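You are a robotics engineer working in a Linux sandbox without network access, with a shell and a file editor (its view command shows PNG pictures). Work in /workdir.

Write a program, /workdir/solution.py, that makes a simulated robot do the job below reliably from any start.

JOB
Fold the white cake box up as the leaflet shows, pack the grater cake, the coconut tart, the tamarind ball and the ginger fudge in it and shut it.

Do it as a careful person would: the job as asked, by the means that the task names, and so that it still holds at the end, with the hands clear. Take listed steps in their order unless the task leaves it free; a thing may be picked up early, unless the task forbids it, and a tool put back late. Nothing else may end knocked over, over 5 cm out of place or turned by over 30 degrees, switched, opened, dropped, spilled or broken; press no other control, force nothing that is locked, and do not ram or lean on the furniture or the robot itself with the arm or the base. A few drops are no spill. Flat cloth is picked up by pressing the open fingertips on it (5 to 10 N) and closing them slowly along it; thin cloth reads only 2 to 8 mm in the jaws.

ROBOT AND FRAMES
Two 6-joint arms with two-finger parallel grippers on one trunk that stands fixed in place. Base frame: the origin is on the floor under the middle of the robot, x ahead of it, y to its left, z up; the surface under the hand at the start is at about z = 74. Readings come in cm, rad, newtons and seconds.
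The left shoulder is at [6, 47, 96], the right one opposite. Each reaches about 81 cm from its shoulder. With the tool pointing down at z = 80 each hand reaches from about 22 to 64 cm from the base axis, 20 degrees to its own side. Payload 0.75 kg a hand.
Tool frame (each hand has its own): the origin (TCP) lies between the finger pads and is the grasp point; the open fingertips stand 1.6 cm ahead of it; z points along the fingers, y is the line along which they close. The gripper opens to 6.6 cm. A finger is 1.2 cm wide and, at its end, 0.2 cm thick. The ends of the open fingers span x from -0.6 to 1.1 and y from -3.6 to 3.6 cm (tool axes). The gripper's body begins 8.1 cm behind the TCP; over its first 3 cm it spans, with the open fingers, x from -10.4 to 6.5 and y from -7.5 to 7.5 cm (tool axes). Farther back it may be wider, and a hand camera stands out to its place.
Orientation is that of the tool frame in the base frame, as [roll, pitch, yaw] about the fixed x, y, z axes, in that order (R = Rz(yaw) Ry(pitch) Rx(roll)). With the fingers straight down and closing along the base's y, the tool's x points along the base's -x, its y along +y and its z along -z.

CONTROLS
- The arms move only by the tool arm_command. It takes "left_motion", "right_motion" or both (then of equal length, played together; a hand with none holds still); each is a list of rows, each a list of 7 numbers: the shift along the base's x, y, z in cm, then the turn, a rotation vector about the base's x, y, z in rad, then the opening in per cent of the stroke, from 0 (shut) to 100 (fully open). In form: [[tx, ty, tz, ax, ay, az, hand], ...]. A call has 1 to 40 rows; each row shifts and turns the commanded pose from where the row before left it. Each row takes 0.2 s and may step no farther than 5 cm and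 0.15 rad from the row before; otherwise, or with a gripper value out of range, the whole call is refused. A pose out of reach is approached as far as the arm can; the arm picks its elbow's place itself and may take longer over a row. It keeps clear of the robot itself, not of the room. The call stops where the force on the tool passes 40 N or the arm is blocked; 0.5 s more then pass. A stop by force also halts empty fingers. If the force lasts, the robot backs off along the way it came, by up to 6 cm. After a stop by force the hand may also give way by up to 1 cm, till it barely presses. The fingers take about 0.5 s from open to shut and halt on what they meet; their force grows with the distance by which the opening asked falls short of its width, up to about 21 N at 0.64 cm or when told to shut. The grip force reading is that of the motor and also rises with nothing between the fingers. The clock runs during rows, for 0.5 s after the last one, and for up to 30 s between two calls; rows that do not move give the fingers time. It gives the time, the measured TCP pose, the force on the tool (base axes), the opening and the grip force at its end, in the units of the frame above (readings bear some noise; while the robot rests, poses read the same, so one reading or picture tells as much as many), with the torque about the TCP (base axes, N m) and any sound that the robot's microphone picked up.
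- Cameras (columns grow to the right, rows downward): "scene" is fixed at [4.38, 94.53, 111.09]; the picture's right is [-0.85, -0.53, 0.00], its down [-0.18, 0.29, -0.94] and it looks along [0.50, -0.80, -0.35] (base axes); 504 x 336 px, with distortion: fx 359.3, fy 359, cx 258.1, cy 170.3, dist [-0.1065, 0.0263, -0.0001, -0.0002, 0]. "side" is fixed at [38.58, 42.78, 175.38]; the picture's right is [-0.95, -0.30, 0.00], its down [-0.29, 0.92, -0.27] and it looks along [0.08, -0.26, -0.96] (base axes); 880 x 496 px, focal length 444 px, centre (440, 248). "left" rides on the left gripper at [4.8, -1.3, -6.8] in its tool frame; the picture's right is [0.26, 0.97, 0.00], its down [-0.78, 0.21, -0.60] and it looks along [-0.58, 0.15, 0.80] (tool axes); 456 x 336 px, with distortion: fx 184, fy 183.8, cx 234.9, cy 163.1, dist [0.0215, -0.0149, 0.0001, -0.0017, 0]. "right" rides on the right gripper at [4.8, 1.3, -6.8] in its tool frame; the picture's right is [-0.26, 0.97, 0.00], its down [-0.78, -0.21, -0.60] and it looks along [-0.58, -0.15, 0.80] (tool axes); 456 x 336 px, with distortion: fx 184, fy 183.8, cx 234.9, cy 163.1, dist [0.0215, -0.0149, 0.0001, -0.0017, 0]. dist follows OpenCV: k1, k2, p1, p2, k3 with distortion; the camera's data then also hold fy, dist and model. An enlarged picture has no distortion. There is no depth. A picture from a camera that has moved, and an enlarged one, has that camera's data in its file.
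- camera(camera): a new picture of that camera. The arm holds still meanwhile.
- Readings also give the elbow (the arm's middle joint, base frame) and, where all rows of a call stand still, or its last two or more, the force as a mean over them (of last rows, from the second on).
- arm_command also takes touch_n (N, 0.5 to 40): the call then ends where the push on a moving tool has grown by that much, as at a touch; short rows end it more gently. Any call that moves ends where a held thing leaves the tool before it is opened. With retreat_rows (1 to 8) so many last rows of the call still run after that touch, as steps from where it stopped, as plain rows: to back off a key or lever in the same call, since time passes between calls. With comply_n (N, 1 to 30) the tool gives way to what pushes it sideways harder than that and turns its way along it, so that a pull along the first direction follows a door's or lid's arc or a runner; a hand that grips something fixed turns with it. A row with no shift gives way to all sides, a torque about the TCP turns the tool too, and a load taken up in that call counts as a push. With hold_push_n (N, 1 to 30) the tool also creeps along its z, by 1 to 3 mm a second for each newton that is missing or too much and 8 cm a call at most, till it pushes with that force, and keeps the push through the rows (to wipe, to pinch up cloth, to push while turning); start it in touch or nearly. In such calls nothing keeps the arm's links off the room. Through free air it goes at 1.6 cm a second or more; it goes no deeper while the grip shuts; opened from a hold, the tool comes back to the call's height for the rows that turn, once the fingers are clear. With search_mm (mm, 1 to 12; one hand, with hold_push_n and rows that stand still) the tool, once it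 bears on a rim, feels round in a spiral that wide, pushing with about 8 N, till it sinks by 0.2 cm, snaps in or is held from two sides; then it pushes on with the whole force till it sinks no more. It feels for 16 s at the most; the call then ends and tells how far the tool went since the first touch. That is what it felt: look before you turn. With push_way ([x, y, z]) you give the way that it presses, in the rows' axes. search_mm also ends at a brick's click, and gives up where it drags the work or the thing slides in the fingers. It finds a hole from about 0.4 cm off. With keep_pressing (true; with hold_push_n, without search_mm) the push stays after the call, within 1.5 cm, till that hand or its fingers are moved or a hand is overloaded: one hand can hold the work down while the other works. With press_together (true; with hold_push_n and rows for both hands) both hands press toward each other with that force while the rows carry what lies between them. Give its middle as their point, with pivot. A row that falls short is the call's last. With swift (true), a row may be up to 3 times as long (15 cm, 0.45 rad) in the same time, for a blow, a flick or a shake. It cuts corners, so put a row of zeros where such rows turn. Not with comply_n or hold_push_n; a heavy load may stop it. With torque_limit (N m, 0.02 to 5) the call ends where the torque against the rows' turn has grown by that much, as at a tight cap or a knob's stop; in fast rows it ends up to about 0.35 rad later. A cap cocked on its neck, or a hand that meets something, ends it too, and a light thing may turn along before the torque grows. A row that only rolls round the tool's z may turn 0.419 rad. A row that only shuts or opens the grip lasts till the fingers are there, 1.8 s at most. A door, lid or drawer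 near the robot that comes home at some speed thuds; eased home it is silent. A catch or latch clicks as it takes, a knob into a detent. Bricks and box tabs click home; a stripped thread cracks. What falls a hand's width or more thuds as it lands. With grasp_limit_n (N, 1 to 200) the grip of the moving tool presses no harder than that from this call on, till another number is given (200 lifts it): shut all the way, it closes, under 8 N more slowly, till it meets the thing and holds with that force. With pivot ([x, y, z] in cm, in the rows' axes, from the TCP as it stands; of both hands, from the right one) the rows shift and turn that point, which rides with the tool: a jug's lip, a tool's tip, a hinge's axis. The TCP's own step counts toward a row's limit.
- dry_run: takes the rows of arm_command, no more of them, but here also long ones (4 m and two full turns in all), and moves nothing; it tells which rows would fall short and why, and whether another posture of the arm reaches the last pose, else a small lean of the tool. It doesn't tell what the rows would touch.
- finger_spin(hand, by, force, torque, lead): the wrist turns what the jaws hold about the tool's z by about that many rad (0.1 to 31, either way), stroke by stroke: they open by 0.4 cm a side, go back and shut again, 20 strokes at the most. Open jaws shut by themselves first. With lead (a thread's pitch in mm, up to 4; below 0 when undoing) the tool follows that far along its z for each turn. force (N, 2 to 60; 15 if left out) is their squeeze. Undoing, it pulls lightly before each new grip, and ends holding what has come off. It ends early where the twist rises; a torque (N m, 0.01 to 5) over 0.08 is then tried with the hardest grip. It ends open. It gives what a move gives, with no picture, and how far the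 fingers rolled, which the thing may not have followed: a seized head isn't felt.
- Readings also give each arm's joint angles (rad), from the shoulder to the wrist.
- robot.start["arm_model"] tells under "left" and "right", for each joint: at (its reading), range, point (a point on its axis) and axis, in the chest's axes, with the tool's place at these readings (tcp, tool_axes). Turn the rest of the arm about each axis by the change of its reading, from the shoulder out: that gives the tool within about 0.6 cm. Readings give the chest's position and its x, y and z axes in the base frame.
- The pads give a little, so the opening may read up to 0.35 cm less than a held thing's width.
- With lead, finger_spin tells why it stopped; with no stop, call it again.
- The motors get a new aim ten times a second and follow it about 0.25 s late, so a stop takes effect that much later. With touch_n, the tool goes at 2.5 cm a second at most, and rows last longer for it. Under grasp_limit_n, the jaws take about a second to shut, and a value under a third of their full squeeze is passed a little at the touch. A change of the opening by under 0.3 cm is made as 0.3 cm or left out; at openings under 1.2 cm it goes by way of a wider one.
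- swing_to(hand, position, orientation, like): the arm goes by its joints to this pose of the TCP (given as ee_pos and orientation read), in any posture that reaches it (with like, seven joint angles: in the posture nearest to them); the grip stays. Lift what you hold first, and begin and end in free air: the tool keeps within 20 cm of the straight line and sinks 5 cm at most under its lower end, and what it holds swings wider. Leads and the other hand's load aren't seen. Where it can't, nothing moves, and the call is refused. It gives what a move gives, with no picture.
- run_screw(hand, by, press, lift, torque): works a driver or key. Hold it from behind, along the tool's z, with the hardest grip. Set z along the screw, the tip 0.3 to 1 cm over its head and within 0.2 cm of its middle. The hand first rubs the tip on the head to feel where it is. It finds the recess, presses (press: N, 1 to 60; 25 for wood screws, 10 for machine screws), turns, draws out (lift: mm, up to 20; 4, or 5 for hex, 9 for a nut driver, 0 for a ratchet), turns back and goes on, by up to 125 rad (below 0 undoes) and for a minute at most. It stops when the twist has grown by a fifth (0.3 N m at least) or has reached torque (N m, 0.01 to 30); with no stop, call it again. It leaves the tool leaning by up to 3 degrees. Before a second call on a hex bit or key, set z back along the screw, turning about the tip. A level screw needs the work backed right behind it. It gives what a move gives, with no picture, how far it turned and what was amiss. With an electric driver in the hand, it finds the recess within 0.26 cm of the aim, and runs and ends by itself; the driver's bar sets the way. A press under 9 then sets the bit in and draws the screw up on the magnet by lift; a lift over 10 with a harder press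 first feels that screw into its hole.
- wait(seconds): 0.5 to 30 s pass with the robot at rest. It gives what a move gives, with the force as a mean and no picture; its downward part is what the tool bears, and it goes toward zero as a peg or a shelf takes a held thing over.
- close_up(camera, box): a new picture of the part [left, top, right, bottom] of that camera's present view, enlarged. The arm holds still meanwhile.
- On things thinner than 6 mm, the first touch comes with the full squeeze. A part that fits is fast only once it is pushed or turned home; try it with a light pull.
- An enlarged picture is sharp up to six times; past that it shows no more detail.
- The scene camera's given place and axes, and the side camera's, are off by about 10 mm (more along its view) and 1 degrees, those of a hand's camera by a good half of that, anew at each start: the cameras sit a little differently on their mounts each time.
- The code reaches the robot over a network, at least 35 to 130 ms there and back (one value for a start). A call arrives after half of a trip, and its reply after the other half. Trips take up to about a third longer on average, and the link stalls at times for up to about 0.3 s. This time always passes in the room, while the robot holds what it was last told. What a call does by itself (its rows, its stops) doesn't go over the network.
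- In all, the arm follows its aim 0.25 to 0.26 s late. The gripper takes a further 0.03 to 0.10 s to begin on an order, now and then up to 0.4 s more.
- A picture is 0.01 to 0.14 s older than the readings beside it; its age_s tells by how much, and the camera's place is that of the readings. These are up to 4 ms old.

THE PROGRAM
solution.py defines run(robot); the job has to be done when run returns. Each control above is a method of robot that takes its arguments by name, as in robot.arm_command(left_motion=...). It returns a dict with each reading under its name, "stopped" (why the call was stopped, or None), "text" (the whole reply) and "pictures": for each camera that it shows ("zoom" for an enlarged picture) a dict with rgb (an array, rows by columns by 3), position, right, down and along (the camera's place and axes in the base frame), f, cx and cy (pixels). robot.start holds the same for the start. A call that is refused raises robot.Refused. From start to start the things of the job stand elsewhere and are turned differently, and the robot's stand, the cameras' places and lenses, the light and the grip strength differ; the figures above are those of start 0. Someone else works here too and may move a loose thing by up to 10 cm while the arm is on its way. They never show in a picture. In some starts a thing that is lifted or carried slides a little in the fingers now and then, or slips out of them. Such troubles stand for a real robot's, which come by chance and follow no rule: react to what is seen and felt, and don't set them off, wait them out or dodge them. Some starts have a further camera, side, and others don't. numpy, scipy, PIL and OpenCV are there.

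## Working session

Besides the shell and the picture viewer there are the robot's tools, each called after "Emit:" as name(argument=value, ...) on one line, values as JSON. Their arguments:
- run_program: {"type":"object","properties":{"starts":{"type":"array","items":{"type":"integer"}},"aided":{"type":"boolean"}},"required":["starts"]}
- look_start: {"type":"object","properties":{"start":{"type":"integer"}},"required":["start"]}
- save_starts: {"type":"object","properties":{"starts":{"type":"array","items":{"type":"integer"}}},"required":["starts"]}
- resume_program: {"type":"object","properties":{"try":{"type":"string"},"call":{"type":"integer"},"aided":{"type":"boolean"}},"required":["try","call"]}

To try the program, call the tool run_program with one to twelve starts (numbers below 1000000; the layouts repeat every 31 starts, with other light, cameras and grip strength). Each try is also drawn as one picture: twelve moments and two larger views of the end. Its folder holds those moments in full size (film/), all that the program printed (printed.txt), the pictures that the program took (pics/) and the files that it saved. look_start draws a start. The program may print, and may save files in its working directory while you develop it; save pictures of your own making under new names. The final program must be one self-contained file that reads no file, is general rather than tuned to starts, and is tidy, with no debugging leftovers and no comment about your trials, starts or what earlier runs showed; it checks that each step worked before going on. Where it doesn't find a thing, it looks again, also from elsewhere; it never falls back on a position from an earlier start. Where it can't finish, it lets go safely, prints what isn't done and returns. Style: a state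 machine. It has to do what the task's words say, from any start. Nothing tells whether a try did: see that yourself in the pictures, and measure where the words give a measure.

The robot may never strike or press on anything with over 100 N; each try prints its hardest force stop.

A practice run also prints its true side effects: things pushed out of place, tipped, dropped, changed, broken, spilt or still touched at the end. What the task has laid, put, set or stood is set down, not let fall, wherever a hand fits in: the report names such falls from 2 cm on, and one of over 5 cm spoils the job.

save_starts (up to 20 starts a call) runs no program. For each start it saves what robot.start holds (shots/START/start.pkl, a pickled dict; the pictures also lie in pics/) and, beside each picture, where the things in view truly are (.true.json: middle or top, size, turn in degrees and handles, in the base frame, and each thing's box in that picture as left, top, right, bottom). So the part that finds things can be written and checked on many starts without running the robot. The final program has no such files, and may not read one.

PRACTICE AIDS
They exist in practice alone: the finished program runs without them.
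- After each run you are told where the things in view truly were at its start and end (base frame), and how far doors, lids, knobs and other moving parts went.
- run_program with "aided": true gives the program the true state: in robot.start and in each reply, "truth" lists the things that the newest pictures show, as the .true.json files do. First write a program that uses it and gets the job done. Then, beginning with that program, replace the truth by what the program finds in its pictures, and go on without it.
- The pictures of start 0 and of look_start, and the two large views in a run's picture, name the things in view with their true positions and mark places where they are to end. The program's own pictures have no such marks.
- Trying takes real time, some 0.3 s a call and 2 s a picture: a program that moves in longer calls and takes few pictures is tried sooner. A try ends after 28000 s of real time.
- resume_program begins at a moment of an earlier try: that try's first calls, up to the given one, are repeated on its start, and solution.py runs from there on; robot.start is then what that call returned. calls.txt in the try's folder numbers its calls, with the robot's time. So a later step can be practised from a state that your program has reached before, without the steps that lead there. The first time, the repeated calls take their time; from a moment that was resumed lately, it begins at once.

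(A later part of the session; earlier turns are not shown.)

```bash
cd /workdir; wc -l src/*.py; cat mk.sh; cat exp/mix.py; cat runs/209_start151/out.txt | tail -60
```

```text
  126 src/bench.py
   97 src/box.py
  293 src/core.py
  528 src/job.py
  243 src/machine.py
  127 src/room.py
  341 src/sight.py
  217 src/ways.py
 1972 total
#!/bin/bash
# mk.sh script.py [run call]
cd /workdir && { cat src/core.py src/box.py src/sight.py src/room.py src/ways.py src/bench.py src/job.py src/machine.py exp/dbg2.py "$1"; 
if [ -n "$2" ]; then python3 -c "
import pickle,glob
print('STATE=%r'%pickle.load(open(glob.glob('runs/$2*/states.pkl')[0],'rb'))[$3])"; fi; } > solution.py && python3 -m py_compile solution.py
NOSIDE=lambda robot:int(abs(robot.start['left_ee_pos'][0])*100+.5)%3>0
def script(j):
    print(' cams',[v.name for v in j.fixed]); j.run()
430 raise_back t730
   434 0.80 0.2s (38.4 11.2 -21) d[-0.1  0.4  0. ] 0
      l [0, 0] m0.30
   441 0.78 1.7s (38.3 11.3 -21) d[-0.2  0.5  0. ] 0 bwall=92/90 lid=27/29
   446 0.77 0.7s (38.0 10.7 -21) d[-0.2  0.5  0. ] 0 bwall=37/? lid=10/?
446 carry t755
   451 0.87 0.1s (37.9 10.7 -21) d[-0.3  0.5  0.1] 0
      l [3, 0, 0] m0.32
   460 0.85 0.2s (36.1 7.6 -15) d[-0.2  0.4  0.1] 0
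460 pack grater cake t782
  ! 462 right an: row 10 (row 10: the arm is stretched; short by 1.7 cm and 0.035 rad)
  ! 464 right an: row 3 (row 3: the arm is stretched; short by 1.2 cm and 0.0 rad)
  ! 466 right an: row 3 (row 3: the arm is stretched; short by 1.0 cm and 0.0 rad)
pack grater cake: the right hand did not get through
   471 0.86 0.1s (36.0 7.8 -15) d[-0.3  0.6  0.1] 0 Rwing=102/103
471 seek grater cake t800
      see 474 cake [0.9 0.7] 8 ball [0.6 0.8] 0 tart [0.3 0.8] 0 fudge [0.4 0.8] 0
474 pack grater cake t804
  ! 476 right an: row 7 (row 7: the arm is stretched; short by 0.9 cm and 0.017 rad)
  ! 478 right an: row 3 (row 3: the arm is stretched; short by 0.5 cm and 0.0 rad)
  ! 480 right an: row 3 (row 3: the arm is stretched; short by 1.0 cm and 0.0 rad)
pack grater cake: the right hand did not get through
   485 0.88 0.1s (36.0 7.8 -15) d[-0.3  0.6  0.1] 0
485 seek grater cake t817
      see 488 ball [0.6 0.8] 0 cake [0.9 0.9] -4 tart [0.3 0.8] 0 fudge [0.5 0.8] 0
488 pack grater cake t821
  ! 490 right an: row 6 (row 6: the arm is stretched; short by 0.6 cm and 0.017 rad)
  ! 492 right an: row 3 (row 3: the arm is stretched; short by 2.9 cm and 0.052 rad)
  ! 494 right an: row 3 (row 3: the arm is stretched; short by 2.4 cm and 0.035 rad)
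pack grater cake: the right hand did not get through
   500 0.88 0.3s (36.0 7.8 -15) d[-0.3  0.6  0.1] 0
500 seek grater cake t836
      see 503 cake [0.8 0.9] 2 ball [0.5 0.8] 0 tart [0.2 0.8] 0 fudge [0.4 0.8] 0
503 pack grater cake t840
  ! 505 right an: row 6 (row 6: the arm is stretched; short by 0.9 cm and 0.017 rad)
  ! 507 right an: row 3 (row 3: the arm is stretched; short by 2.3 cm and 0.035 rad)
  ! 509 right an: row 3 (row 3: the arm is stretched; short by 1.6 cm and 0.0 rad)
pack grater cake: the right hand did not get through
   515 0.88 0.3s (36.0 7.8 -15) d[-0.3  0.6  0.1] 0 Rwing=112/103
515 seek grater cake t856
      see 518 ball [0.5 0.9] 0 cake [0.8 1. ] -2 tart [0.2 0.9] 0 fudge [0.4 0.8] 0
518 pack grater cake t859
  ! 520 right an: row 6 (row 6: the arm is stretched; short by 0.9 cm and 0.017 rad)
  ! 522 right an: row 3 (row 3: the arm is stretched; short by 2.4 cm and 0.052 rad)
  ! 524 right an: row 3 (row 3: the arm is stretched; short by 2.4 cm and 0.035 rad)
pack grater cake: the right hand did not get through
   531 0.88 0.3s (36.0 7.8 -15) d[-0.3  0.6  0.1] 0 Rwing=116/103
531 seek grater cake t877
      see 534 ball [0.6 0.8] 0 cake [1.  0.9] -2 tart [0.3 0.8] 0 fudge [0.4 0.8] 0
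534 pack grater cake t880
  ! 536 right an: row 7 (row 7: the arm is stretched; short by 3.1 cm and 0.07 rad)
  ! 538 right an: row 3 (row 3: the arm is stretched; short by 2.7 cm and 0.052 rad)
  ! 540 right an: row 3 (row 3: the arm is stretched; short by 2.5 cm and 0.035 rad)
pack grater cake: the right hand did not get through
   547 0.87 0.3s (36.0 7.8 -15) d[-0.3  0.6  0.1] 0 Rwing=121/103
547 seek grater cake t897
      see 550 ball [0.6 0.9] 0 cake [0.9 1.1] 0 tart [0.3 0.9] 0 fudge [0.4 0.8] 0
550 pack grater cake t901
Gave up at pack: the sweets are not all packed, the lid is not shut.
END 552
```

```bash
cd /workdir; cat src/core.py src/bench.py
```

```text
import re
from collections import Counter
from contextlib import suppress
from functools import partial
from itertools import combinations, product

import numpy as np
import cv2
from scipy.linalg import block_diag
from scipy.spatial.transform import Rotation

TABLE = 74.0
UP = np.array([0., 0., 1.])
STROKE = 6.6
TIP = 1.6
FLIP = np.diag([-1., -1., 1.])
HANGING = np.diag([-1., 1., -1.])
CHANCE = np.random.default_rng(0)


class Setback(Exception):
    """A step did not go as it should."""


# ---------------------------------------------------------------- geometry

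def unit(v):
    v = np.asarray(v, float)
    return v / np.linalg.norm(v)


def spin(v):
    """Rotation matrix of a rotation vector."""
    return cv2.Rodrigues(np.asarray(v, float))[0]


def rotvec(R):
    return Rotation.from_matrix(R).as_rotvec()


def yawed(degrees):
    return spin([0, 0, np.radians(degrees)])


def wrapped(degrees):
    return (degrees + 180) % 360 - 180


def polar(degrees, radius=1.):
    return radius * np.array([np.cos(np.radians(degrees)), np.sin(np.radians(degrees))])


def frame(z, y):
    """Tool axes with the fingers along z that close along y."""
    z = unit(z)
    y = unit(y - z * (z @ y))
    return np.array([np.cross(y, z), y, z]).T


# ---------------------------------------------------------------- arms

class Kinematics:
    """Closed-form model of one arm, used to choose postures that keep off the joints' ends."""
    JOINTS, AMPLE = [0, 1, 3, 4, 5, 6], .25
    FRICTION = np.array([.003, .0175, .009, .004, .005, .004])
    HULL = np.array([[0, 7.5, -8.1], [0, -7.5, -8.1], [0, 7.5, -11], [0, -7.5, -11], [-10.4, 2, -8.1],
                     [-10.4, -2, -8.1], [6.5, 2.5, -6.5], [6.5, -2.5, -6.5], [0, 0, -20]])

    def __init__(self, model, chest, room):
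        self.room, self.errors = room, np.zeros(6)
        self.at = np.array(model['at'])[self.JOINTS]
        self.low, self.high = np.array(model['range'])[self.JOINTS].T
        self.axes = np.array([unit(a) for a in np.array(model['axis'])[self.JOINTS]])
        self.points = np.array(model['point'])[self.JOINTS] + chest
        self.shoulder, elbow, wrist = self.points[[1, 2, 4]]
        u, _, v = np.linalg.svd(np.array(model['tool_axes']).T)
        self.tool = u @ v
        self.offset = self.tool.T @ (np.array(model['tcp']) + chest - wrist)
        self.upper, self.fore = np.linalg.norm(elbow - self.shoulder), np.linalg.norm(wrist - elbow)
        self.zero = self.arm_angles(wrist)
        self.wrist_axes = frame(self.axes[3], self.axes[4])
        self.straight = self.tool.T @ spin(self.axes[4] * self.at[4]) @ self.wrist_axes

    def arm_angles(self, wrist):
        d = wrist - self.shoulder
        n, a, b = np.linalg.norm(d), self.upper, self.fore
        lift = np.arccos(np.clip((a * a + n * n - b * b) / (2 * a * n), -1, 1))
        bend = np.arccos(np.clip((a * a + b * b - n * n) / (2 * a * b), -1, 1))
        return np.array([np.arctan2(d[1], d[0]) * self.axes[0, 2], -np.arcsin(d[2] / n) - lift, -bend])

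    def chain(self, q):
        """Axis and point of each joint at the angles q, and the turn and shift of the last link."""
        R, origin, joints = np.eye(3), np.zeros(3), []
        for axis, point, angle in zip(self.axes, self.points, q - self.at):
            joints.append((R @ axis, R @ point + origin))
            R = R @ spin(axis * angle)
            origin = joints[-1][1] - R @ point
        return joints, R, origin

    def orientation(self, q):
        return self.chain(q)[1] @ self.tool

    def displaced(self, q, change, p, R):
        """Where a pose that rides on the hand goes when the joints change from q."""
        (_, A, a), (_, B, b) = self.chain(q), self.chain(q + change)
        return B @ A.T @ (p - a) + b, B @ A.T @ R

    def command(self, q, p, R, sense):
        """The pose to ask for so that the tool truly rests at (p, R), given the joints' errors and friction."""
        lever = np.linalg.norm((p - R @ self.offset - self.shoulder)[:2]) / 45
        return self.displaced(q, self.FRICTION * [1, lever, 1, 1, 1, 1] * sense - self.errors, p, R)

    def postures(self, p, R, near):
        """Both wrist solutions for a pose, the one nearer to the joints `near` first."""
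        d = self.arm_angles(p - R @ self.offset) - self.zero
        A = spin(self.axes[0] * d[0]) @ spin(self.axes[1] * d[1]) @ spin(self.axes[2] * d[2])
        M = self.wrist_axes.T @ A.T @ R @ self.straight
        a, b, c = np.arctan2(M[1, 2], M[0, 2]), np.arccos(np.clip(M[2, 2], -1, 1)), np.arctan2(M[2, 1], -M[2, 0])
        found = []
        for w in ((a, b, c), (a + np.pi, -b, c + np.pi)):
            q = np.r_[self.at[:3] + d, self.at[3] + w[0], w[1], self.at[5] + w[2]]
            q[[3, 5]] += 2 * np.pi * np.round((near - q)[[3, 5]] / (2 * np.pi))
            found.append(q)
        return sorted(found, key=lambda q: np.abs(q - near).sum())

    def margin(self, q, p, R):
        """Room (about rad) to the joints' ends, the wrist's dead point and what stands around."""
        q, stretch = q - self.errors, self.upper + self.fore - np.linalg.norm(p - R @ self.offset - self.shoulder)
        return min((q - self.low).min(), (self.high - q).min(), stretch / 3, abs(q[4]) - .12,
                   self.room.clearance(p + self.HULL @ R.T))

    def follow(self, q, way):
        """Joints at the end of straight moves through the poses, and the least margin on the way."""
        worst = np.inf
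        for (p, R, *_), (P, Q, *_) in zip([way[0]] + way[:-1], way):
            turn = rotvec(Q @ R.T)
            n = int(max(np.linalg.norm(P - p) / 5, np.linalg.norm(turn) / .2)) + 1
            for k in range(1, n + 1):
                pose = p + (P - p) * k / n, spin(turn * k / n) @ R
                q = self.postures(*pose, q)[0]
                worst = min(worst, self.margin(q, *pose))
        return q, worst

    def posture(self, p, R):
        return max(self.postures(p, R, np.zeros(6)), key=lambda q: q[4])

    def best(self, way, variants):
        """Of {variant: cost}, the one whose way(*variant) has most room for its cost, and that score."""
        best = -np.inf, None
        for variant in sorted(variants, key=variants.get):
            if self.AMPLE - variants[variant] > best[0]:
                poses = way(*variant)
                room = min(self.follow(self.posture(*poses[0][:2]), poses)[1], self.AMPLE)
                best = max(best, (room - variants[variant], variant), key=lambda found: found[0])
        return best


class Hand:
    """One arm: its readings, the opening last asked of it and the way in which each joint last moved."""

    def __init__(self, rig, name, start):
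        self.rig, self.name = rig, name
        self.kin = Kinematics(start['arm_model'][name], np.array(start['chest position']), rig.room)
        self.opening, self.sense = min(STROKE, self.width), np.zeros(6)

    @property
    def pose(self):
        """Where the tool truly is."""
        p, angles = (np.array(self.rig.now[self.name + key], float) for key in ('_ee_pos', '_orientation'))
        return self.kin.displaced(self.joints, self.kin.errors, p, Rotation.from_euler('xyz', angles).as_matrix())

    p = property(lambda self: self.pose[0])
    R = property(lambda self: self.pose[1])
    joints = property(lambda self: np.array(self.rig.now[self.name + '_joint angles'])[Kinematics.JOINTS])
    q = property(lambda self: self.joints + self.kin.errors)
    tip = property(lambda self: self.p + TIP * self.R[:, 2])
    width = property(lambda self: self.rig.now[self.name + '_width'])
    force = property(lambda self: np.array(self.rig.now[self.name + '_ft_force']))

    def poses(self, way, step):
        """Short steps from here through waypoints (position, orientation, opening[, least rows]); None keeps a value."""
        p, R, w = self.p, self.R, self.opening
        yield p, R, w
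        for P, Q, W, *least in way:
            P, Q, W = (p if P is None else P), (R if Q is None else Q), (w if W is None else W)
            turn = rotvec(Q @ R.T)
            n = int(max(np.ceil(np.linalg.norm(P - p) / step), np.ceil(np.linalg.norm(turn) / .13), 1, *least))
            for k in np.arange(1, n + 1) / n:
                yield p + (P - p) * k, spin(turn * k) @ R, w + (W - w) * k
            p, R, w = P, Q, W

    def rows(self, way, step):
        """Rows for a way, each ahead of the wanted pose by what the joints' friction takes."""
        rows, q, last = [], self.q, None
        for p, R, w in self.poses(way, step):
            q, before = self.kin.postures(p, R, q)[0], q
            if last:
                self.sense = np.clip(self.sense + (q - before) / .0015, -1, 1)
            aim = self.kin.command(q, p, R, self.sense)
            if last:
                shift, turn = aim[0] - last[0], rotvec(aim[1] @ last[1].T)
                n = int(max(np.linalg.norm(shift) / 4.9, np.linalg.norm(turn) / .149)) + 1
                rows += [[float(x) for x in (*shift / n, *turn / n, np.clip(w / STROKE * 100, 0, 100))]] * n
            last, self.opening = aim, w
        return rows

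    def move(self, way, **options):
        self.rig.move({self: way}, **options)

    def shift(self, d, opening=None, rows=1, **options):
        self.move([(self.p + d, None, opening, rows)], **options)

    def grip(self, opening, rows=4, **options):
        self.move([(None, None, opening, rows)], **options)

    def push(self, way, force, toward=-UP, **options):
        """Follow a way while pushing with a force."""
        self.move(way, hold_push_n=force, push_way=[float(x) for x in toward], **options)

    def press(self, force, rows=8, **options):
        self.push([(None, None, None, rows)], force, **options)

    def reach(self, pose, within=.2):
        """Go to a pose through free air, and trim till the reading agrees."""
        p, R, opening = pose[:3]
        for _ in range(3):
            self.move([(p, R, opening, 2)])
            if np.linalg.norm(p - self.p) < within and np.linalg.norm(rotvec(R @ self.R.T)) < within / 6:
                return
        if np.linalg.norm(p - self.p) > within + 1.2:
            raise Setback('the %s hand did not get to its pose' % self.name)

    def flight(self, pose, height):
        """The way up to a height over the table or more, across to above a pose while the wrist turns, and down to it."""
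        (p, R, opening), q0 = pose[:3], self.q
        q = self.kin.posture(p, R)
        n = int(np.abs(q - q0).max() / .4) + 1

        def way(z):
            a, b = (np.r_[x[:2], max(x[2], TABLE + z)] for x in (self.p, p))
            across = [(a + (b - a) * k / n, self.kin.orientation(q0 + (q - q0) * k / n), opening) for k in range(1, n)]
            return [(a, self.R, None)] + across + [(b, R, opening), (p, R, opening)]
        return max(map(way, height + np.array([0, 5, 10])), key=lambda poses: min(self.kin.follow(q0, poses)[1], .05))

    def fly(self, pose, height):
        """Go to a pose over everything; an arm that sticks at the end of its reach draws in and tries again."""
        for _ in range(3):
            self.move(self.flight(pose, height), step=3.5)
            if np.linalg.norm(pose[0] - self.p) < 5:
                return
            self.shift(3 * unit(self.kin.shoulder - self.p) + 2 * UP)
        raise Setback('the %s hand did not get through' % self.name)

    def let_go(self, opening=3.5, back=6.):
        self.move([(None, None, opening, 3), (self.p - back * self.R[:, 2], None, None, 3)])


class Rig:
    """The robot with its latest readings."""

    def __init__(self, robot):
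        self.robot, self.now, self.room, self.clicks = robot, dict(robot.start), Room(), 0
        self.hands = self.left, self.right = Hand(self, 'left', robot.start), Hand(self, 'right', robot.start)

    def call(self, control, **arguments):
        try:
            reply = getattr(self.robot, control)(**arguments)
        except self.robot.Refused as refusal:
            raise Setback(str(refusal)) from refusal
        self.now.update(reply)
        self.clicks += sum(line.count('click') for line in reply['text'].splitlines() if line.startswith('heard'))
        return reply

    def move(self, ways, step=2., laden=False, **options):
        """Play the hands' ways together. Card may slip from between the fingers on the way, a load may not."""
        rows = {hand: hand.rows(way, step) for hand, way in ways.items()}
        before = {hand: hand.q for hand in ways}
        n = max(map(len, rows.values()))
        for own in rows.values():
            own += [[0.] * 6 + own[-1][6:]] * (n - len(own))
        k = 0
        while k < n:
            reply = self.call('arm_command', **{h.name + '_motion': r[k:k + 40] for h, r in rows.items()}, **options)
            lost = not laden and re.search(r'row (\d+).*left the tool', reply['text'])
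            if reply['stopped']:
                for hand in ways:
                    hand.sense = np.zeros(6)
                if not lost:
                    raise Setback(reply['stopped'])
            k += max(int(lost[1]), 1) if lost else 40
        if 'hold_push_n' in options:
            for hand, q in before.items():
                hand.sense = np.clip(hand.sense + (hand.q - q) / .003, -1, 1)


# ---------------------------------------------------------------- looking and reaching

class Bench(Rig):
    """The robot with its eyes on the box, and the moves that many steps share."""
    GAZE = unit([-.36, 0, .93])

    def __init__(self, robot):
        super().__init__(robot)
        self.tracker = Tracker({hand.name: hand.kin for hand in self.hands})
        self.first = [self.view(name, picture) for name, picture in robot.start['pictures'].items()]
        self.fixed = [view for view in self.first if view.joints is None]
        self.busy, self.lifted, self.settled = set(), False, {}
        self.variant, self.failed = None, Counter()

    box = property(lambda self: self.tracker.box)
    headroom = property(lambda self: max(self.box.corners()[:, 2].max() - TABLE + 4, 9))

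    def view(self, name, picture):
        hand = next((hand for hand in self.hands if hand.name == name), None)
        return self.tracker.aim(View(name, picture, hand.joints, hand in getattr(self, 'busy', ())) if hand else View(name, picture))

    def photo(self, name):
        return self.view(name, self.call('camera', camera=name)['pictures'][name])

    def close_ups(self, points):
        """Enlarged pictures from the fixed cameras of the space round some points."""
        views = []
        for view in self.fixed:
            pixels = self.tracker.aim(view).project(points[:, None] + np.r_[np.eye(3), -np.eye(3)] * 4).reshape(-1, 2)
            low, high = np.clip(pixels.min(0), 0, view.size - 40), np.clip(pixels.max(0), 40, view.size)
            reply = self.call('close_up', camera=view.name, box=[int(x) for x in (*low, *np.maximum(high, low + 40))])
            views.append(self.view(view.name, reply['pictures']['zoom']))
        return views

    def expect(self, box=None, folds=(), **doubts):
        self.tracker.expect(box, lift=1.5 * self.lifted, folds={**self.settled, **dict(folds)}, **doubts)

    def look(self, *hands, outcomes=({},)):
        """Bring the estimate of the box up to date; by default every hand that is near it takes a picture."""
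        self.expect()
        corners = np.concatenate([self.box.folded({name: folds[name][0] for name in folds}).corners() for folds in outcomes])
        hands = hands or [hand for hand in self.hands if np.linalg.norm(corners - hand.p, axis=1).min() < 25]
        views = self.close_ups(corners) + [self.photo(hand.name) for hand in hands]
        if not self.tracker.update(views, outcomes):
            raise Setback('the box is not where it was')
        return views

    def peer(self, **options):
        """A look past hands that may hide the box; if they do, the expectation stands."""
        with suppress(Setback):
            self.look(**options)

    def viewpoints(self, hand, target, distance):
        """Poses, with their joints, from which a hand's camera looks at a target."""
        other = self.right if hand is self.left else self.left
        for lean, heading, roll in product((5, 22, 40), range(0, 360, 40), range(0, 360, 40)):
            R = yawed(heading) @ spin([0, -np.radians(lean), 0]) @ yawed(roll - heading) @ HANGING
            p = target - distance * R @ self.GAZE
            q = hand.kin.posture(p, R)
            apart = min(np.linalg.norm((p - k * R[:, 2] - other.p + k * other.R[:, 2])[:2]) for k in (0, 15))
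            if hand.kin.margin(q, p, R) > .2 and abs(q[3]) < 1.4 and abs(q[5]) < 2.2 and p[2] > TABLE + 10 and apart > 20:
                yield (p, R, STROKE), q

    def watch(self, hand, target, distance, worth):
        """Fly to the viewpoint of a target that is worth most."""
        choices = list(self.viewpoints(hand, target, distance))
        if not choices:
            return False
        hand.fly(max(choices, key=lambda choice: worth(*choice))[0], self.headroom)
        return True

    def withdraw(self, hand):
        """Take a hand up and out of the other one's way."""
        self.busy.discard(hand)
        place = np.array([36., -18., 96.] if hand is self.right else [34., 36., 98.])
        place[2] = max(place[2], TABLE + self.headroom) if self.box else 100
        hand.fly((place, HANGING, STROKE), self.headroom if self.box else 26)

    def approach(self, hand, way, variants, look=None):
        """Choose the best variant of way(box, ...), fly to its start, and lay it out anew on a look from there."""
        variants = {variant: cost + .1 * (self.failed[variant] > 1) for variant, cost in variants.items()}
        for _ in range(3):
            score, self.variant = hand.kin.best(partial(way, self.box), variants)
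            if score < -.35:
                raise Setback('no way for the %s arm' % hand.name)
            start = way(self.box, *self.variant)[0]
            hand.fly(start, self.headroom)
            (look or self.look)()
            poses = way(self.box, *self.variant)
            if np.linalg.norm(poses[0][0] - start[0]) < 2.5:
                hand.reach(poses[0], .6)
                return poses, self.variant
        raise Setback('the box keeps moving')

    @staticmethod
    def presses(hand, spot, headings=(0, -40, 40, -80, 80), leans=(0, 10, 20, 28, 35, 42)):
        """Variants (heading, lean, flip) for pressing on a spot, leaning about the way from the shoulder."""
        d = spot - hand.kin.shoulder
        return {(np.degrees(np.arctan2(d[1], d[0])) + turn, lean, flip): lean * .002 + abs(turn) * .0003
                for turn in headings for lean in leans for flip in (False, True)}

    def hold_down(self, hand, panel, x, y, force, variants=None):
        """Press on a panel with shut fingertips, and keep pressing."""
        def way(box, *variant):
            return press_way(box.at(x, y, CARD, panel), *variant)
        poses, _ = self.approach(hand, way, variants or self.presses(hand, self.box.at(x, y)))
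        hand.reach(poses[1], .3)
        hand.press(force, 8 + int(4 * (poses[2][0][2] - TABLE - TIP)), keep_pressing=True)
        self.busy.add(hand)

    def lift_off(self, hand, height=9):
        self.busy.discard(hand)
        hand.shift(height * UP)

    def slide(self, hand, poses, force):
        """Set the fingertips on a flat thing and slide it over the table."""
        hand.reach(poses[1], .4)
        hand.press(force, 6)
        p, R = poses[2][:2]
        for _ in range(3):
            rest = np.linalg.norm((p - hand.p)[:2])
            if rest > .4:
                hand.push([(np.r_[p[:2], hand.p[2]], R, None, int(rest / 1.2) + 2)], force)
        hand.shift(9 * UP)
```

```bash
cd /workdir; cat src/job.py
```

```text
# ---------------------------------------------------------------- the job

SIDES = ('right side', 'left side')
BACK_EARS, FRONT_EARS = ('left back ear', 'right back ear'), ('right front ear', 'left front ear')
WINGS = ('right lid wing', 'left lid wing')
CLOSED = 174

# How the front and the lid may stand after a step: name -> (angle, doubt)
ROLLED = {'front wall': (89.5, 1.5), 'wall top': (78, 5), 'inner wall': (101, 5)}
FRONTS = [ROLLED] + [{name: (angle, 9) for name, angle in zip(FRONT, angles)}
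                     for angles in ((2, 5, 9), (47, 5, 8), (42, 38, 12), (15, 52, 12), (50, 58, 42))]
SHUT = {'back wall': (88, 2), 'lid': (94, 3), 'lid flap': (85, 2)}
AJAR = {'back wall': (86, 3), 'lid': (80, 4), 'lid flap': (88, 8)}
LIDS = [SHUT, AJAR] + [{'back wall': (wall, 9), 'lid': (lid, 9), 'lid flap': (55, 9)} for wall, lid in ((35, 12), (48, 32), (50, 55))]


class Job(Bench):
    """The states of the job. Each one ends with a look, so that what follows rests on what has really come about."""

    def __init__(self, robot):
        super().__init__(robot)
        self.done, self.tries, self.lost = set(), Counter(), None
        self.tray, self.home, self.sweets, self.grasp = None, None, {}, None

    # ------------------------------------------------------------ getting ready

    def find_blank(self):
        views, self.first = self.first, None
        if not views:
            self.withdraw(self.right)
            for y in (18, 36):
                self.left.fly((np.array([40., y + 8 * CHANCE.random(), 104]), yawed(CHANCE.uniform(-30, 30)) @ HANGING, STROKE), 28)
                views = (views or []) + [self.photo('left')]
            views += [self.photo(view.name) for view in self.fixed]
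        if self.tracker.find_blank(views) and self.tracker.share > .72:
            self.room.find_leaflet(views)
            self.room.find_table(views)
            if self.room.foot is not None:
                self.done.add('found')

    def calibrate(self, hand, spots):
        """Learn the errors of an arm's joints from pictures of the blank in unlike postures."""
        used = [hand.q]
        for x, y, distance in spots:
            def worth(pose, q):
                return min(np.linalg.norm((q - other) * [1, 1, 1, 1, 1, .4]) for other in used) - .25 * np.abs(q - hand.q).max()
            if self.watch(hand, self.box.at(x, y), distance, worth):
                used.append(hand.q)
                self.tracker.expect(slide=.05, turn=.1, bend=0)
                view = self.photo(hand.name)
                if not self.tracker.update([view]):
                    self.look(hand)
                elif not self.tray:
                    self.room.find_table([view])

    def learn_left(self):
        self.withdraw(self.right)
        self.look()
        self.calibrate(self.left, ((0, 6, 24), (0, -8, 17), (0, 22, 17), (0, 2, 15), (0, 12, 20), (0, -4, 22)))
        self.done.add('left learnt')

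    def learn_right(self):
        self.withdraw(self.left)
        self.calibrate(self.right, ((0, -12, 26), (0, -12, 17), (0, -8, 21), (0, -15, 15), (0, -10, 18)))
        self.withdraw(self.right)
        self.done.add('right learnt')

    def draw_blank(self, spot, goal):
        """Draw the flat blank over the table by a spot on one of its small panels."""
        def way(box, *variant):
            return slide_way(box.at(*spot, CARD), goal + CARD * UP, *variant)
        poses, _ = self.approach(self.left, way, self.presses(self.left, self.box.at(*spot)))
        self.slide(self.left, poses, 5)
        self.expect(self.box.drawn(spot, goal), slide=1.5, turn=4)
        self.look()

    def lift_lid(self):
        """Bend the lid up a little, so that pressing on it will raise the front of the blank."""
        left, length = self.left, DEPTH['lid'] + DEPTH['lid flap']
        self.withdraw(left)
        self.hold_down(self.right, 'inner wall', 0, -16.5, 13)
        poses, _ = self.approach(left, lid_way, swayed((0, -10, 10), .01))
        cut = Section(*self.box.crease('lid'))
        left.reach(poses[1])
        left.press(3, 6)
        left.push([(left.p + cut.axes @ [2.3, 0, 0], None, None, 12)], 1.5)
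        angles = (0, 4, 9, 16, 25, 35, 47, 58)
        for a, b in zip(angles, angles[1:]):
            step = cut.place(polar(b, length)) - cut.place(polar(a, length))
            left.push([(left.p + step, None, None, 5)], 4, cut.point - cut.place(polar((a + b) / 2)))
        left.move([(left.p + cut.axes @ [-6, 0, -4], None, None, 5), (left.p + cut.axes @ [-10, 0, -3], None, None)])
        self.expect(slide=.6, turn=2, folds={'lid': (14, 10), 'lid flap': (2, 5)})
        self.withdraw(self.right)
        self.look()

    def take_front(self):
        """Press the lid down so that the front rises, and take its edge with the right hand."""
        left, right = self.left, self.right
        self.hold_down(left, 'lid', 0, 25, 5)
        self.lifted, rise = True, self.box.folds['lid']
        tipped = self.box.folded({'lid': 0}).tipped('lid', rise * .35)
        self.expect(tipped, slide=.5, folds={'lid': (rise * .55, 4), 'back wall': (-2, 3)})
        self.look()
        poses, _ = self.approach(right, front_way, swayed())
        right.reach(poses[1], .3)
        right.reach(poses[2], .3)
        right.move(poses[3:4])
        self.busy = {right}
        left.shift(10 * UP)
        self.expect(self.box.level(), slide=.6, turn=2, folds={'lid': (10, 5), 'front wall': (5, 5), 'wall top': (11, 8), 'inner wall': (18, 10)})
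        if right.width < .1:
            raise Setback('the front edge was missed')
        self.look()
        self.grasp = self.box.axes.T @ (right.tip - self.box.origin)

    holding_front = property(lambda self: self.right in self.busy and .08 < self.right.width < 1.2 and self.grasp is not None)

    def front_at(self, box, rows, lean=0.):
        """The right hand's pose that holds the front edge of a box."""
        R = spin(box.axes[:, 0] * np.radians(lean)) @ self.right.R
        return box.at(*self.grasp) - TIP * R[:, 2], R, None, rows

    def ramp(self):
        """Raise the front of the blank till the edges of the sides stand clear of the table."""
        flat = self.box.level().folded({'lid': 0, 'back wall': 0})
        ramp = flat.tipped('lid', 17)
        self.right.move([self.front_at(ramp, 9)])
        self.lifted = True
        self.expect(ramp, slide=1, turn=2, folds={'lid': (16, 5), 'back wall': (0, 4), 'wall top': (6, 5), 'inner wall': (21, 5)}, bend=3)
        self.look()

    def turn_up(self, name, alongs, top):
        """Catch a panel's raised edge between the left fingers, roll it up and press it over so far that it springs back upright."""
        left, right = self.left, self.right

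        def flat(box):
            return box.level().folded({'lid': 0, 'back wall': 0})

        def way(box, *variant):
            return catch_way(box, flat(box), name, top, *variant)
        variants = {(along, sway, end, flip): .02 * k + abs(sway) * .002 + abs(sway - end) * .003 + abs(end) * .001
                    for k, along in enumerate(alongs) for sway, flip in swayed() if sway > -30 for end in {sway, 0}}
        poses, _ = self.approach(left, way, variants)
        left.move(poses[1:2])
        left.reach(poses[2])
        left.move(poses[3:4])
        if left.width < .1:
            raise Setback('the %s was missed' % name)
        down = flat(self.box)
        self.move({left: [(*poses[4][:3], 10)], **({right: [self.front_at(down, 10)]} if self.lifted else {})})
        self.lifted = False
        left.push(poses[5:8], 4)
        left.move(poses[8:10])
        if poses[11:]:
            left.press(8, 5)
            left.push(poses[10:12], 8)
            left.push(poses[11:13], 9)
            left.push(poses[13:14] + [stay(6)], 11, keep_pressing=True)
            self.call('wait', seconds=8)
        left.move(poses[14:] or poses[10:])
        ears = {ear: (-16, 11) for ear in PANELS if PANELS[ear][0] == name}
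        held = {'wall top': (12, 5), 'inner wall': (32, 5), **ears} if name in SIDES else {}
        self.expect(down, slide=.7, turn=2, bend=2, folds={name: (.6 * top - 3, 28), 'lid': (8, 6), 'back wall': (0, 3), **held})
        self.look()

    def raise_side(self, name):
        if self.box.folds[name] < 35:
            self.ramp()
        self.turn_up(name, (-2, -.5), 170)

    def turn_ear(self, name):
        left = self.left

        def way(box, *variant):
            return ear_way(box, name, 163, *variant)
        variants = {(sway, end, flip): (abs(sway) + abs(sway - end) + abs(end)) * .002
                    for sway, end, flip in product((0, 15, -15), (0, 15, -15), (False, True))}
        poses, _ = self.approach(left, way, variants)
        left.reach(poses[1], .25)
        left.move(poses[2:3])
        if left.width < .1:
            raise Setback('the %s was missed' % name)
        left.move(poses[3:13] + [stay(8)])
        left.move(poses[13:])
        left.shift(-.7 * UP, rows=3)
        left.let_go(3, 8)
        self.expect(slide=.5, turn=2, bend=2, folds={name: (80, 28)})
        self.look()

    def soften_back(self):
        """Bend the back crease once, since a fresh one is stiffer than the lid's and would not rise before it."""
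        left, right = self.left, self.right
        self.hold_down(left, 'back wall', 0, 12.4, 10, {(self.box.yaw - 90 + turn, lean, flip): abs(turn) * .003 + abs(lean - 20) * .003
                                                        for turn in (0, -20, 20) for lean in (12, 20, 28) for flip in (False, True)})
        flat = self.box
        arc = [self.front_at(flat.tipped('back wall', angle), 2, angle / 3.5) for angle in np.linspace(0, 48, 8)]
        arc = [pose for pose in arc if right.kin.margin(right.kin.posture(*pose[:2]), *pose[:2]) > 0]
        right.move(arc[1:] + [stay(5)])
        right.move(arc[-2::-1])
        left.shift(10 * UP)
        self.busy.discard(left)
        self.done.add('back softened')
        self.expect(slide=.7, turn=2, bend=3, folds={'back wall': (8, 7), 'lid': (8, 6)})
        self.look()

    def release_front(self):
        self.right.let_go(4, 5)
        self.grasp = None
        self.withdraw(self.right)
        self.expect(slide=.5, turn=2, folds={'wall top': (6, 6), 'inner wall': (12, 10)})
        self.look()

    # ------------------------------------------------------------ the front

    def carry(self, goal):
        """Slide the box to a new stand by its left side."""
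        left = self.left
        self.withdraw(self.right)

        def way(box, *variant):
            return carry_way(box, goal, *variant)
        variants = {(along, sway, flip): abs(along - 3) * .01 + abs(sway) * .003 for along in (3, 0) for sway, flip in swayed(SWAYS[:5])}
        poses, _ = self.approach(left, way, variants)
        left.reach(poses[1], .3)
        left.move(poses[2:])
        left.reach(poses[3], .3)
        left.let_go(3.5, 8)
        self.expect(self.box.stood(*goal.origin[:2], goal.yaw), slide=1, turn=4, bend=2)
        self.look()

    def stand_off(self):
        """Bring the left hand over the lid, where it leaves the front to the right hand."""
        self.busy.discard(self.left)
        self.left.fly((self.box.at(0, 14, self.headroom + 7), self.left.R, STROKE), self.headroom)

    def turn_front_ear(self, name):
        """Turn an ear in while the right hand keeps the front wall flat under it."""
        side, yaw = np.sign(PANELS[name][3][1][0]), self.box.yaw
        self.stand_off()
        variants = {(yaw + 88 - 12 * side + turn, lean, flip): abs(turn) * .003 + abs(lean - 38) * .01 + .05 * flip
                    for turn in (0, -15, 15) for lean in (32, 38, 44) for flip in (False, True)}
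        self.hold_down(self.right, 'front wall', -5.7 if side > 0 else 6.7, -12.8, 8, variants)
        self.turn_ear(name)
        self.stand_off()
        self.busy.discard(self.right)
        self.right.shift(8 * UP)

    def lift_front(self):
        """Scoop up the flat front with the right hand while the left one holds the base."""
        right = self.right
        self.withdraw(right)
        self.hold_down(self.left, 'base', 0, 4.5, 12, self.presses(self.left, self.box.at(0, 4.5), leans=(10, 20, 28)))
        poses, _ = self.approach(right, scoop_way, swayed())
        right.reach(poses[1], .3)
        right.press(3, 6)
        right.push([(right.p + self.box.axes @ [0, 2.4, 0], None, None, 10)], 1.5)
        right.move(poses[2:-2] + [stay(8)])
        right.move(poses[-2:])
        self.busy.clear()
        self.left.shift(12 * UP)
        self.withdraw(right)
        self.expect(slide=.5, turn=2, bend=4, folds={'front wall': (45, 12)})
        self.look()

    def roll_front(self):
        """Raise the front wall, roll its top and the inner wall over the ears and click the tabs home."""
        left = self.left
        self.withdraw(self.right)
        poses, variant = self.approach(left, roll_way, swayed(SWAYS[:5]))
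        left.reach(poses[1], .3)
        left.move(poses[2:5])
        left.push(poses[5:], 4)
        self.busy, cut = {left}, Section(*self.box.crease('front wall'), *variant)
        left.move(hand_over_way(cut, cut.where(left, MIDDLE)))
        self.expect(self.box.stood(*self.box.at(0, 1.9)[:2], self.box.yaw), slide=1, turn=3,
                    folds={'front wall': (78, 10), 'wall top': (66, 8), 'inner wall': (28, 12)})
        self.look()
        if self.box.folds['front wall'] < 60:
            raise Setback('the front wall fell back')
        cut = Section(*self.box.crease('front wall'), *variant)
        poses = tuck_way(cut, cut.where(left, INNER)[0])
        for part in (poses[:4], poses[4:5], poses[5:7], poses[7:]):
            left.move(part)
        left.reach(poses[-1], .4)
        self.clicks = 0
        for _ in range(3):
            left.move(rock_way(cut, (0, 11)))
            if left.width < .55:
                raise Setback('the inner wall slipped away')
            left.push(rock_way(cut, (0, -14)), 6)
            if self.clicks >= 2:
                break
        left.move([(None, None, 3.5, 3), (left.p + 8 * UP, None, None, 3)])
        self.busy.clear()
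        self.expect(slide=.7, turn=2, bend=3)
        self.look(outcomes=[ROLLED] if self.clicks >= 2 else FRONTS)

    def seat_front(self):
        """Press on the rolled wall's top, so that its tabs sit fully in their slots."""
        for x in (0, 4.5, -4.5):
            self.hold_down(self.left, 'wall top', x, -13.95, 15, {(self.box.yaw - 90, 0, flip): 0 for flip in (False, True)})
            self.lift_off(self.left)
            if self.clicks >= 2:
                break
        self.look(outcomes=[ROLLED] if self.clicks >= 2 else FRONTS)
        if self.rolled:
            self.settled = {'wall top': (86, 1), 'inner wall': (93, 1), **dict.fromkeys(FRONT[:1] + FRONT_EARS + SIDES, (89.7, .3))}
            self.done.add('front seated')

    rolled = property(lambda self: self.box.folds['front wall'] > 82 and sum(self.box.folds[name] for name in FRONT) > 250)

    # ------------------------------------------------------------ the lid

    def hold_box(self):
        if self.right not in self.busy:
            self.stand_off()
            self.hold_down(self.right, 'base', 0, -2, 11)

    def raise_wing(self, name):
        self.hold_box()
        self.turn_up(name, (24, 22), 174)

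    def raise_flap(self, name):
        """Fold the flap up, but not for good: its spring against the front wall is what will hold the lid shut."""
        self.hold_box()
        self.turn_up(name, (0, -3, 3), 122)

    def stand_wall(self):
        """Raise the back wall by the lid with the left hand; gives the variant of its way."""
        left = self.left

        def way(box, *variant):
            return wall_way(box, *variant) + lower_way(box, *variant)
        poses, variant = self.approach(left, way, swayed((0, -8, 8, -15, 15, -25, 25), .005))
        left.move(poses[1:2])
        left.reach(poses[2], .3)
        left.move(poses[3:10])
        self.busy.add(left)
        self.expect(slide=.6, turn=2, folds={'back wall': (87, 8), 'lid': (max(30, self.box.folds['lid']), 10)})
        self.peer()
        return variant

    def raise_back(self):
        self.hold_box()
        poses = wall_way(self.box, *self.stand_wall())
        if self.box.folds['back wall'] > 78:
            self.done.add('back raised')
        self.left.move(poses[-2:4:-1] + [above(poses[0], 3)])
        self.busy.clear()
        self.lift_off(self.right)
        self.expect(slide=.6, turn=2, folds={'back wall': (36, 4), 'lid': (10, 4)})
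        self.look()

    def shut(self):
        """Bring the lid down with the left hand while the right one stops the box and tucks the flap in."""
        left, right = self.left, self.right
        variants = {(turn, lean, flip): abs(turn) * .03 + abs(lean - 48) * .01 + .1 * flip
                    for turn in (0, -8, 8) for lean in (48, 42, 54) for flip in (False, True)}
        self.withdraw(left)
        tucks, stop = self.approach(right, stop_way, variants)
        right.move(tucks[1:2])
        right.reach(tucks[2], .3)
        variant = self.stand_wall()
        left.move(lower_way(self.box, *variant)[:4])
        self.expect(slide=.6, turn=2, folds={'back wall': (88, 2), 'lid': (max(61, self.box.folds['lid']), 6), 'lid flap': (60, 6)})
        self.peer()
        if self.box.folds['back wall'] < 78 or self.box.closure < 138:
            raise Setback('the lid did not come down as it should')
        for _ in range(3):
            self.tuck_flap(lower_way(self.box, *variant), stop_way(self.box, *stop))
            if self.box.closure > CLOSED:
                break
        left.shift(self.box.axes @ [0, 8, 10])
        self.busy.clear()
        self.withdraw(right)
        self.expect(slide=.6, turn=2)
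        self.look(outcomes=LIDS)

    def tuck_flap(self, lowers, tucks):
        """Turn the flap of the half open lid in over the front wall, and press the lid home."""
        left, right = self.left, self.right
        right.move(tucks[3:5])
        right.move(tucks[5:9])
        self.move({left: lowers[4:], right: tucks[9:11]})
        right.move(tucks[11:])
        left.press(12, 12)
        self.expect(slide=.6, turn=2)
        self.peer(outcomes=(SHUT, AJAR))

    # ------------------------------------------------------------ tray and sweets

    def glance(self, view=None):
        """Note the sweets that the right hand's camera shows well; gives those and the picture."""
        view = view or self.photo('right')
        if not self.tray:
            self.room.find_table([view])
        found = find_sweets(view, self.room, TABLE + .35)
        self.sweets.update(found)
        return found, view

    def hover(self, spot, distance, jitter):
        right = self.right
        self.withdraw(self.left)
        spot = spot + np.r_[CHANCE.uniform(-jitter, jitter, 2), 0]
        self.watch(right, spot, distance,
                   lambda pose, q: -pose[1][2, 2] - .1 * np.abs(q - right.q).max() + .04 * jitter * CHANCE.random())

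    def spot_tray(self, sweets, view):
        views = [view] + [self.photo(view.name) for view in self.fixed]
        near, yaw, turn = (*self.tray, 36) if self.tray else (np.median([place for place, _ in sweets.values()], axis=0), 0, 90)
        *tray, fit = find_tray(views, near, yaw, 12, turn)
        if fit < .25:
            raise Setback('the tray was not found')
        self.tray = tray

    def survey(self):
        self.hover(self.tray[0] if self.tray else np.array([50, -7, TABLE]), 27, 3)
        sweets, view = self.glance()
        if not self.tray and len(sweets) < 3:
            raise Setback('the sweets were not found')
        self.spot_tray(sweets, view)

    def move_tray(self, goal):
        """Slide the tray by a fingertip set in its middle."""
        right = self.right

        def way(_, *variant):
            return slide_way(self.tray[0] + TRAY_FLOOR * UP, goal + TRAY_FLOOR * UP, *variant)
        self.withdraw(self.left)
        poses, _ = self.approach(right, way, self.presses(right, self.tray[0]), lambda: self.spot_tray(*self.glance()))
        self.home = self.home or self.tray
        self.slide(right, poses, 8)
        self.tray, self.sweets = (goal, self.tray[1]), {}
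        self.survey()
        self.withdraw(right)

    def seek(self, name):
        """Look for a sweet on the tray, in the box, between the two and round about."""
        for share, jitter in ((0, 2), (1, 2), (.5, 3), (0, 12), (1, 12), (.5, 18)):
            self.hover(self.tray[0] + share * (self.box.origin - self.tray[0]), 27, jitter)
            if name in self.glance()[0]:
                return

    def crowding(self, name, pose):
        """By how much the open fingers round a sweet lack room beside the others and the box's walls."""
        p, R, opening = pose
        tips = p + np.outer([-.5, .5], R[:, 1] * opening)
        walls = np.abs(np.abs((tips - self.box.origin) @ self.box.axes)[:, :2].max(1) - 8.3)
        others = [np.linalg.norm((tips - place)[:, :2], axis=1) - 2.4 for other, (place, _) in self.sweets.items() if other != name]
        return max(0, 1.2 - np.min([walls] + others))

    def pack(self, name):
        right = self.right

        def way(box, *variant):
            return pack_way(box, name, *self.sweets[name], *variant)

        def look():
            if name not in self.glance()[0]:
                raise Setback('the %s is not where it was' % name)

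        def cost(heading, turn, lean, flip):
            pick = way(self.box, heading, turn, lean, flip)[2]
            return (lean + abs(turn)) * .004 + abs(heading - 50) * .0005 + .2 * self.crowding(name, pick) + .08 * (pick[2] - 5.6)
        self.withdraw(self.left)
        variants = {variant: cost(*variant) for variant in product(range(-70, 171, 30), (0, -12), (0, 10, 16, 21, 26), (False, True))}
        poses, variant = self.approach(right, way, variants, look)
        right.reach(poses[1], .25)
        seen = find_sweets(self.photo('right'), self.room, TABLE + .35).get(name, self.sweets[name])
        if self.tries[name] < 4 and np.linalg.norm(pack_way(self.box, name, *seen, *variant)[1][0] - poses[1][0]) > 1.1:
            raise Setback('the %s has been moved' % name)
        right.move([(*poses[2], 4)])
        if right.p[2] > poses[2][0][2] + 1.3:
            raise Setback('the fingers came down on something')
        right.grip(0, 6, grasp_limit_n=3)
        right.grip(0, 3, grasp_limit_n=5)
        try:
            self.bring(name, lambda box: way(box, *variant))
        except Setback:
            if right.width > 1.2:
                right.move([above((right.p, None, 0), max(0, poses[3][0][2] - right.p[2])), poses[3], (*poses[2][:2], 0)], laden=True)
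            raise

    def bring(self, name, way):
        """Take the sweet in the right hand to its spot in the box, and set it down."""
        right = self.right

        def carry(poses):
            right.move(poses, laden=True)
            if right.width < 1.2:
                raise Setback('the %s is not in the hand' % name)
        carry(way(self.box)[3:5])
        self.look()
        poses = way(self.box)
        if right.kin.follow(right.q, poses[4:])[1] < -.05:
            raise Setback('the box is out of reach')
        carry(poses[4:6])
        carry([(*poses[6], 4)])
        right.grip(right.width + .9, 5)
        right.shift(9 * UP)
        self.sweets[name] = self.box.at(*SPOTS[name], CARD), 0
        self.done.add(name)

    def overhang(self, name):
        """How far a sweet reaches toward the box's walls past the room that the lid's wings and flap need."""
        place, yaw = self.sweets[name]
        x, y, _ = ((SWEETS[name][0] @ yawed(yaw).T + place - self.box.origin) @ self.box.axes).T
        return max(np.abs(x).max() - 7.1, -7.1 - y.min(), y.max() - 8.6)

    def check_packing(self):
        """See that each sweet lies well inside the box, measured in a picture that shows both."""
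        self.sweets, overhangs = {}, {}
        for jitter in (0, 4, 4):
            if len(overhangs) < len(SPOTS):
                self.hover(self.box.origin, 23, jitter)
                found, _ = self.glance(self.look(self.right)[-1])
                overhangs.update({name: self.overhang(name) for name in found})
        for name in SPOTS:
            if name not in self.sweets:
                self.seek(name)
            if name not in self.sweets:
                print('The %s was set down in the box, but shows neither there nor elsewhere.' % name)
            elif overhangs.get(name, self.overhang(name) - 1) > .7 * (self.tries['check_packing'] - 1):
                self.done.discard(name)
        if self.done >= set(SPOTS):
            self.done.add('packed')
```

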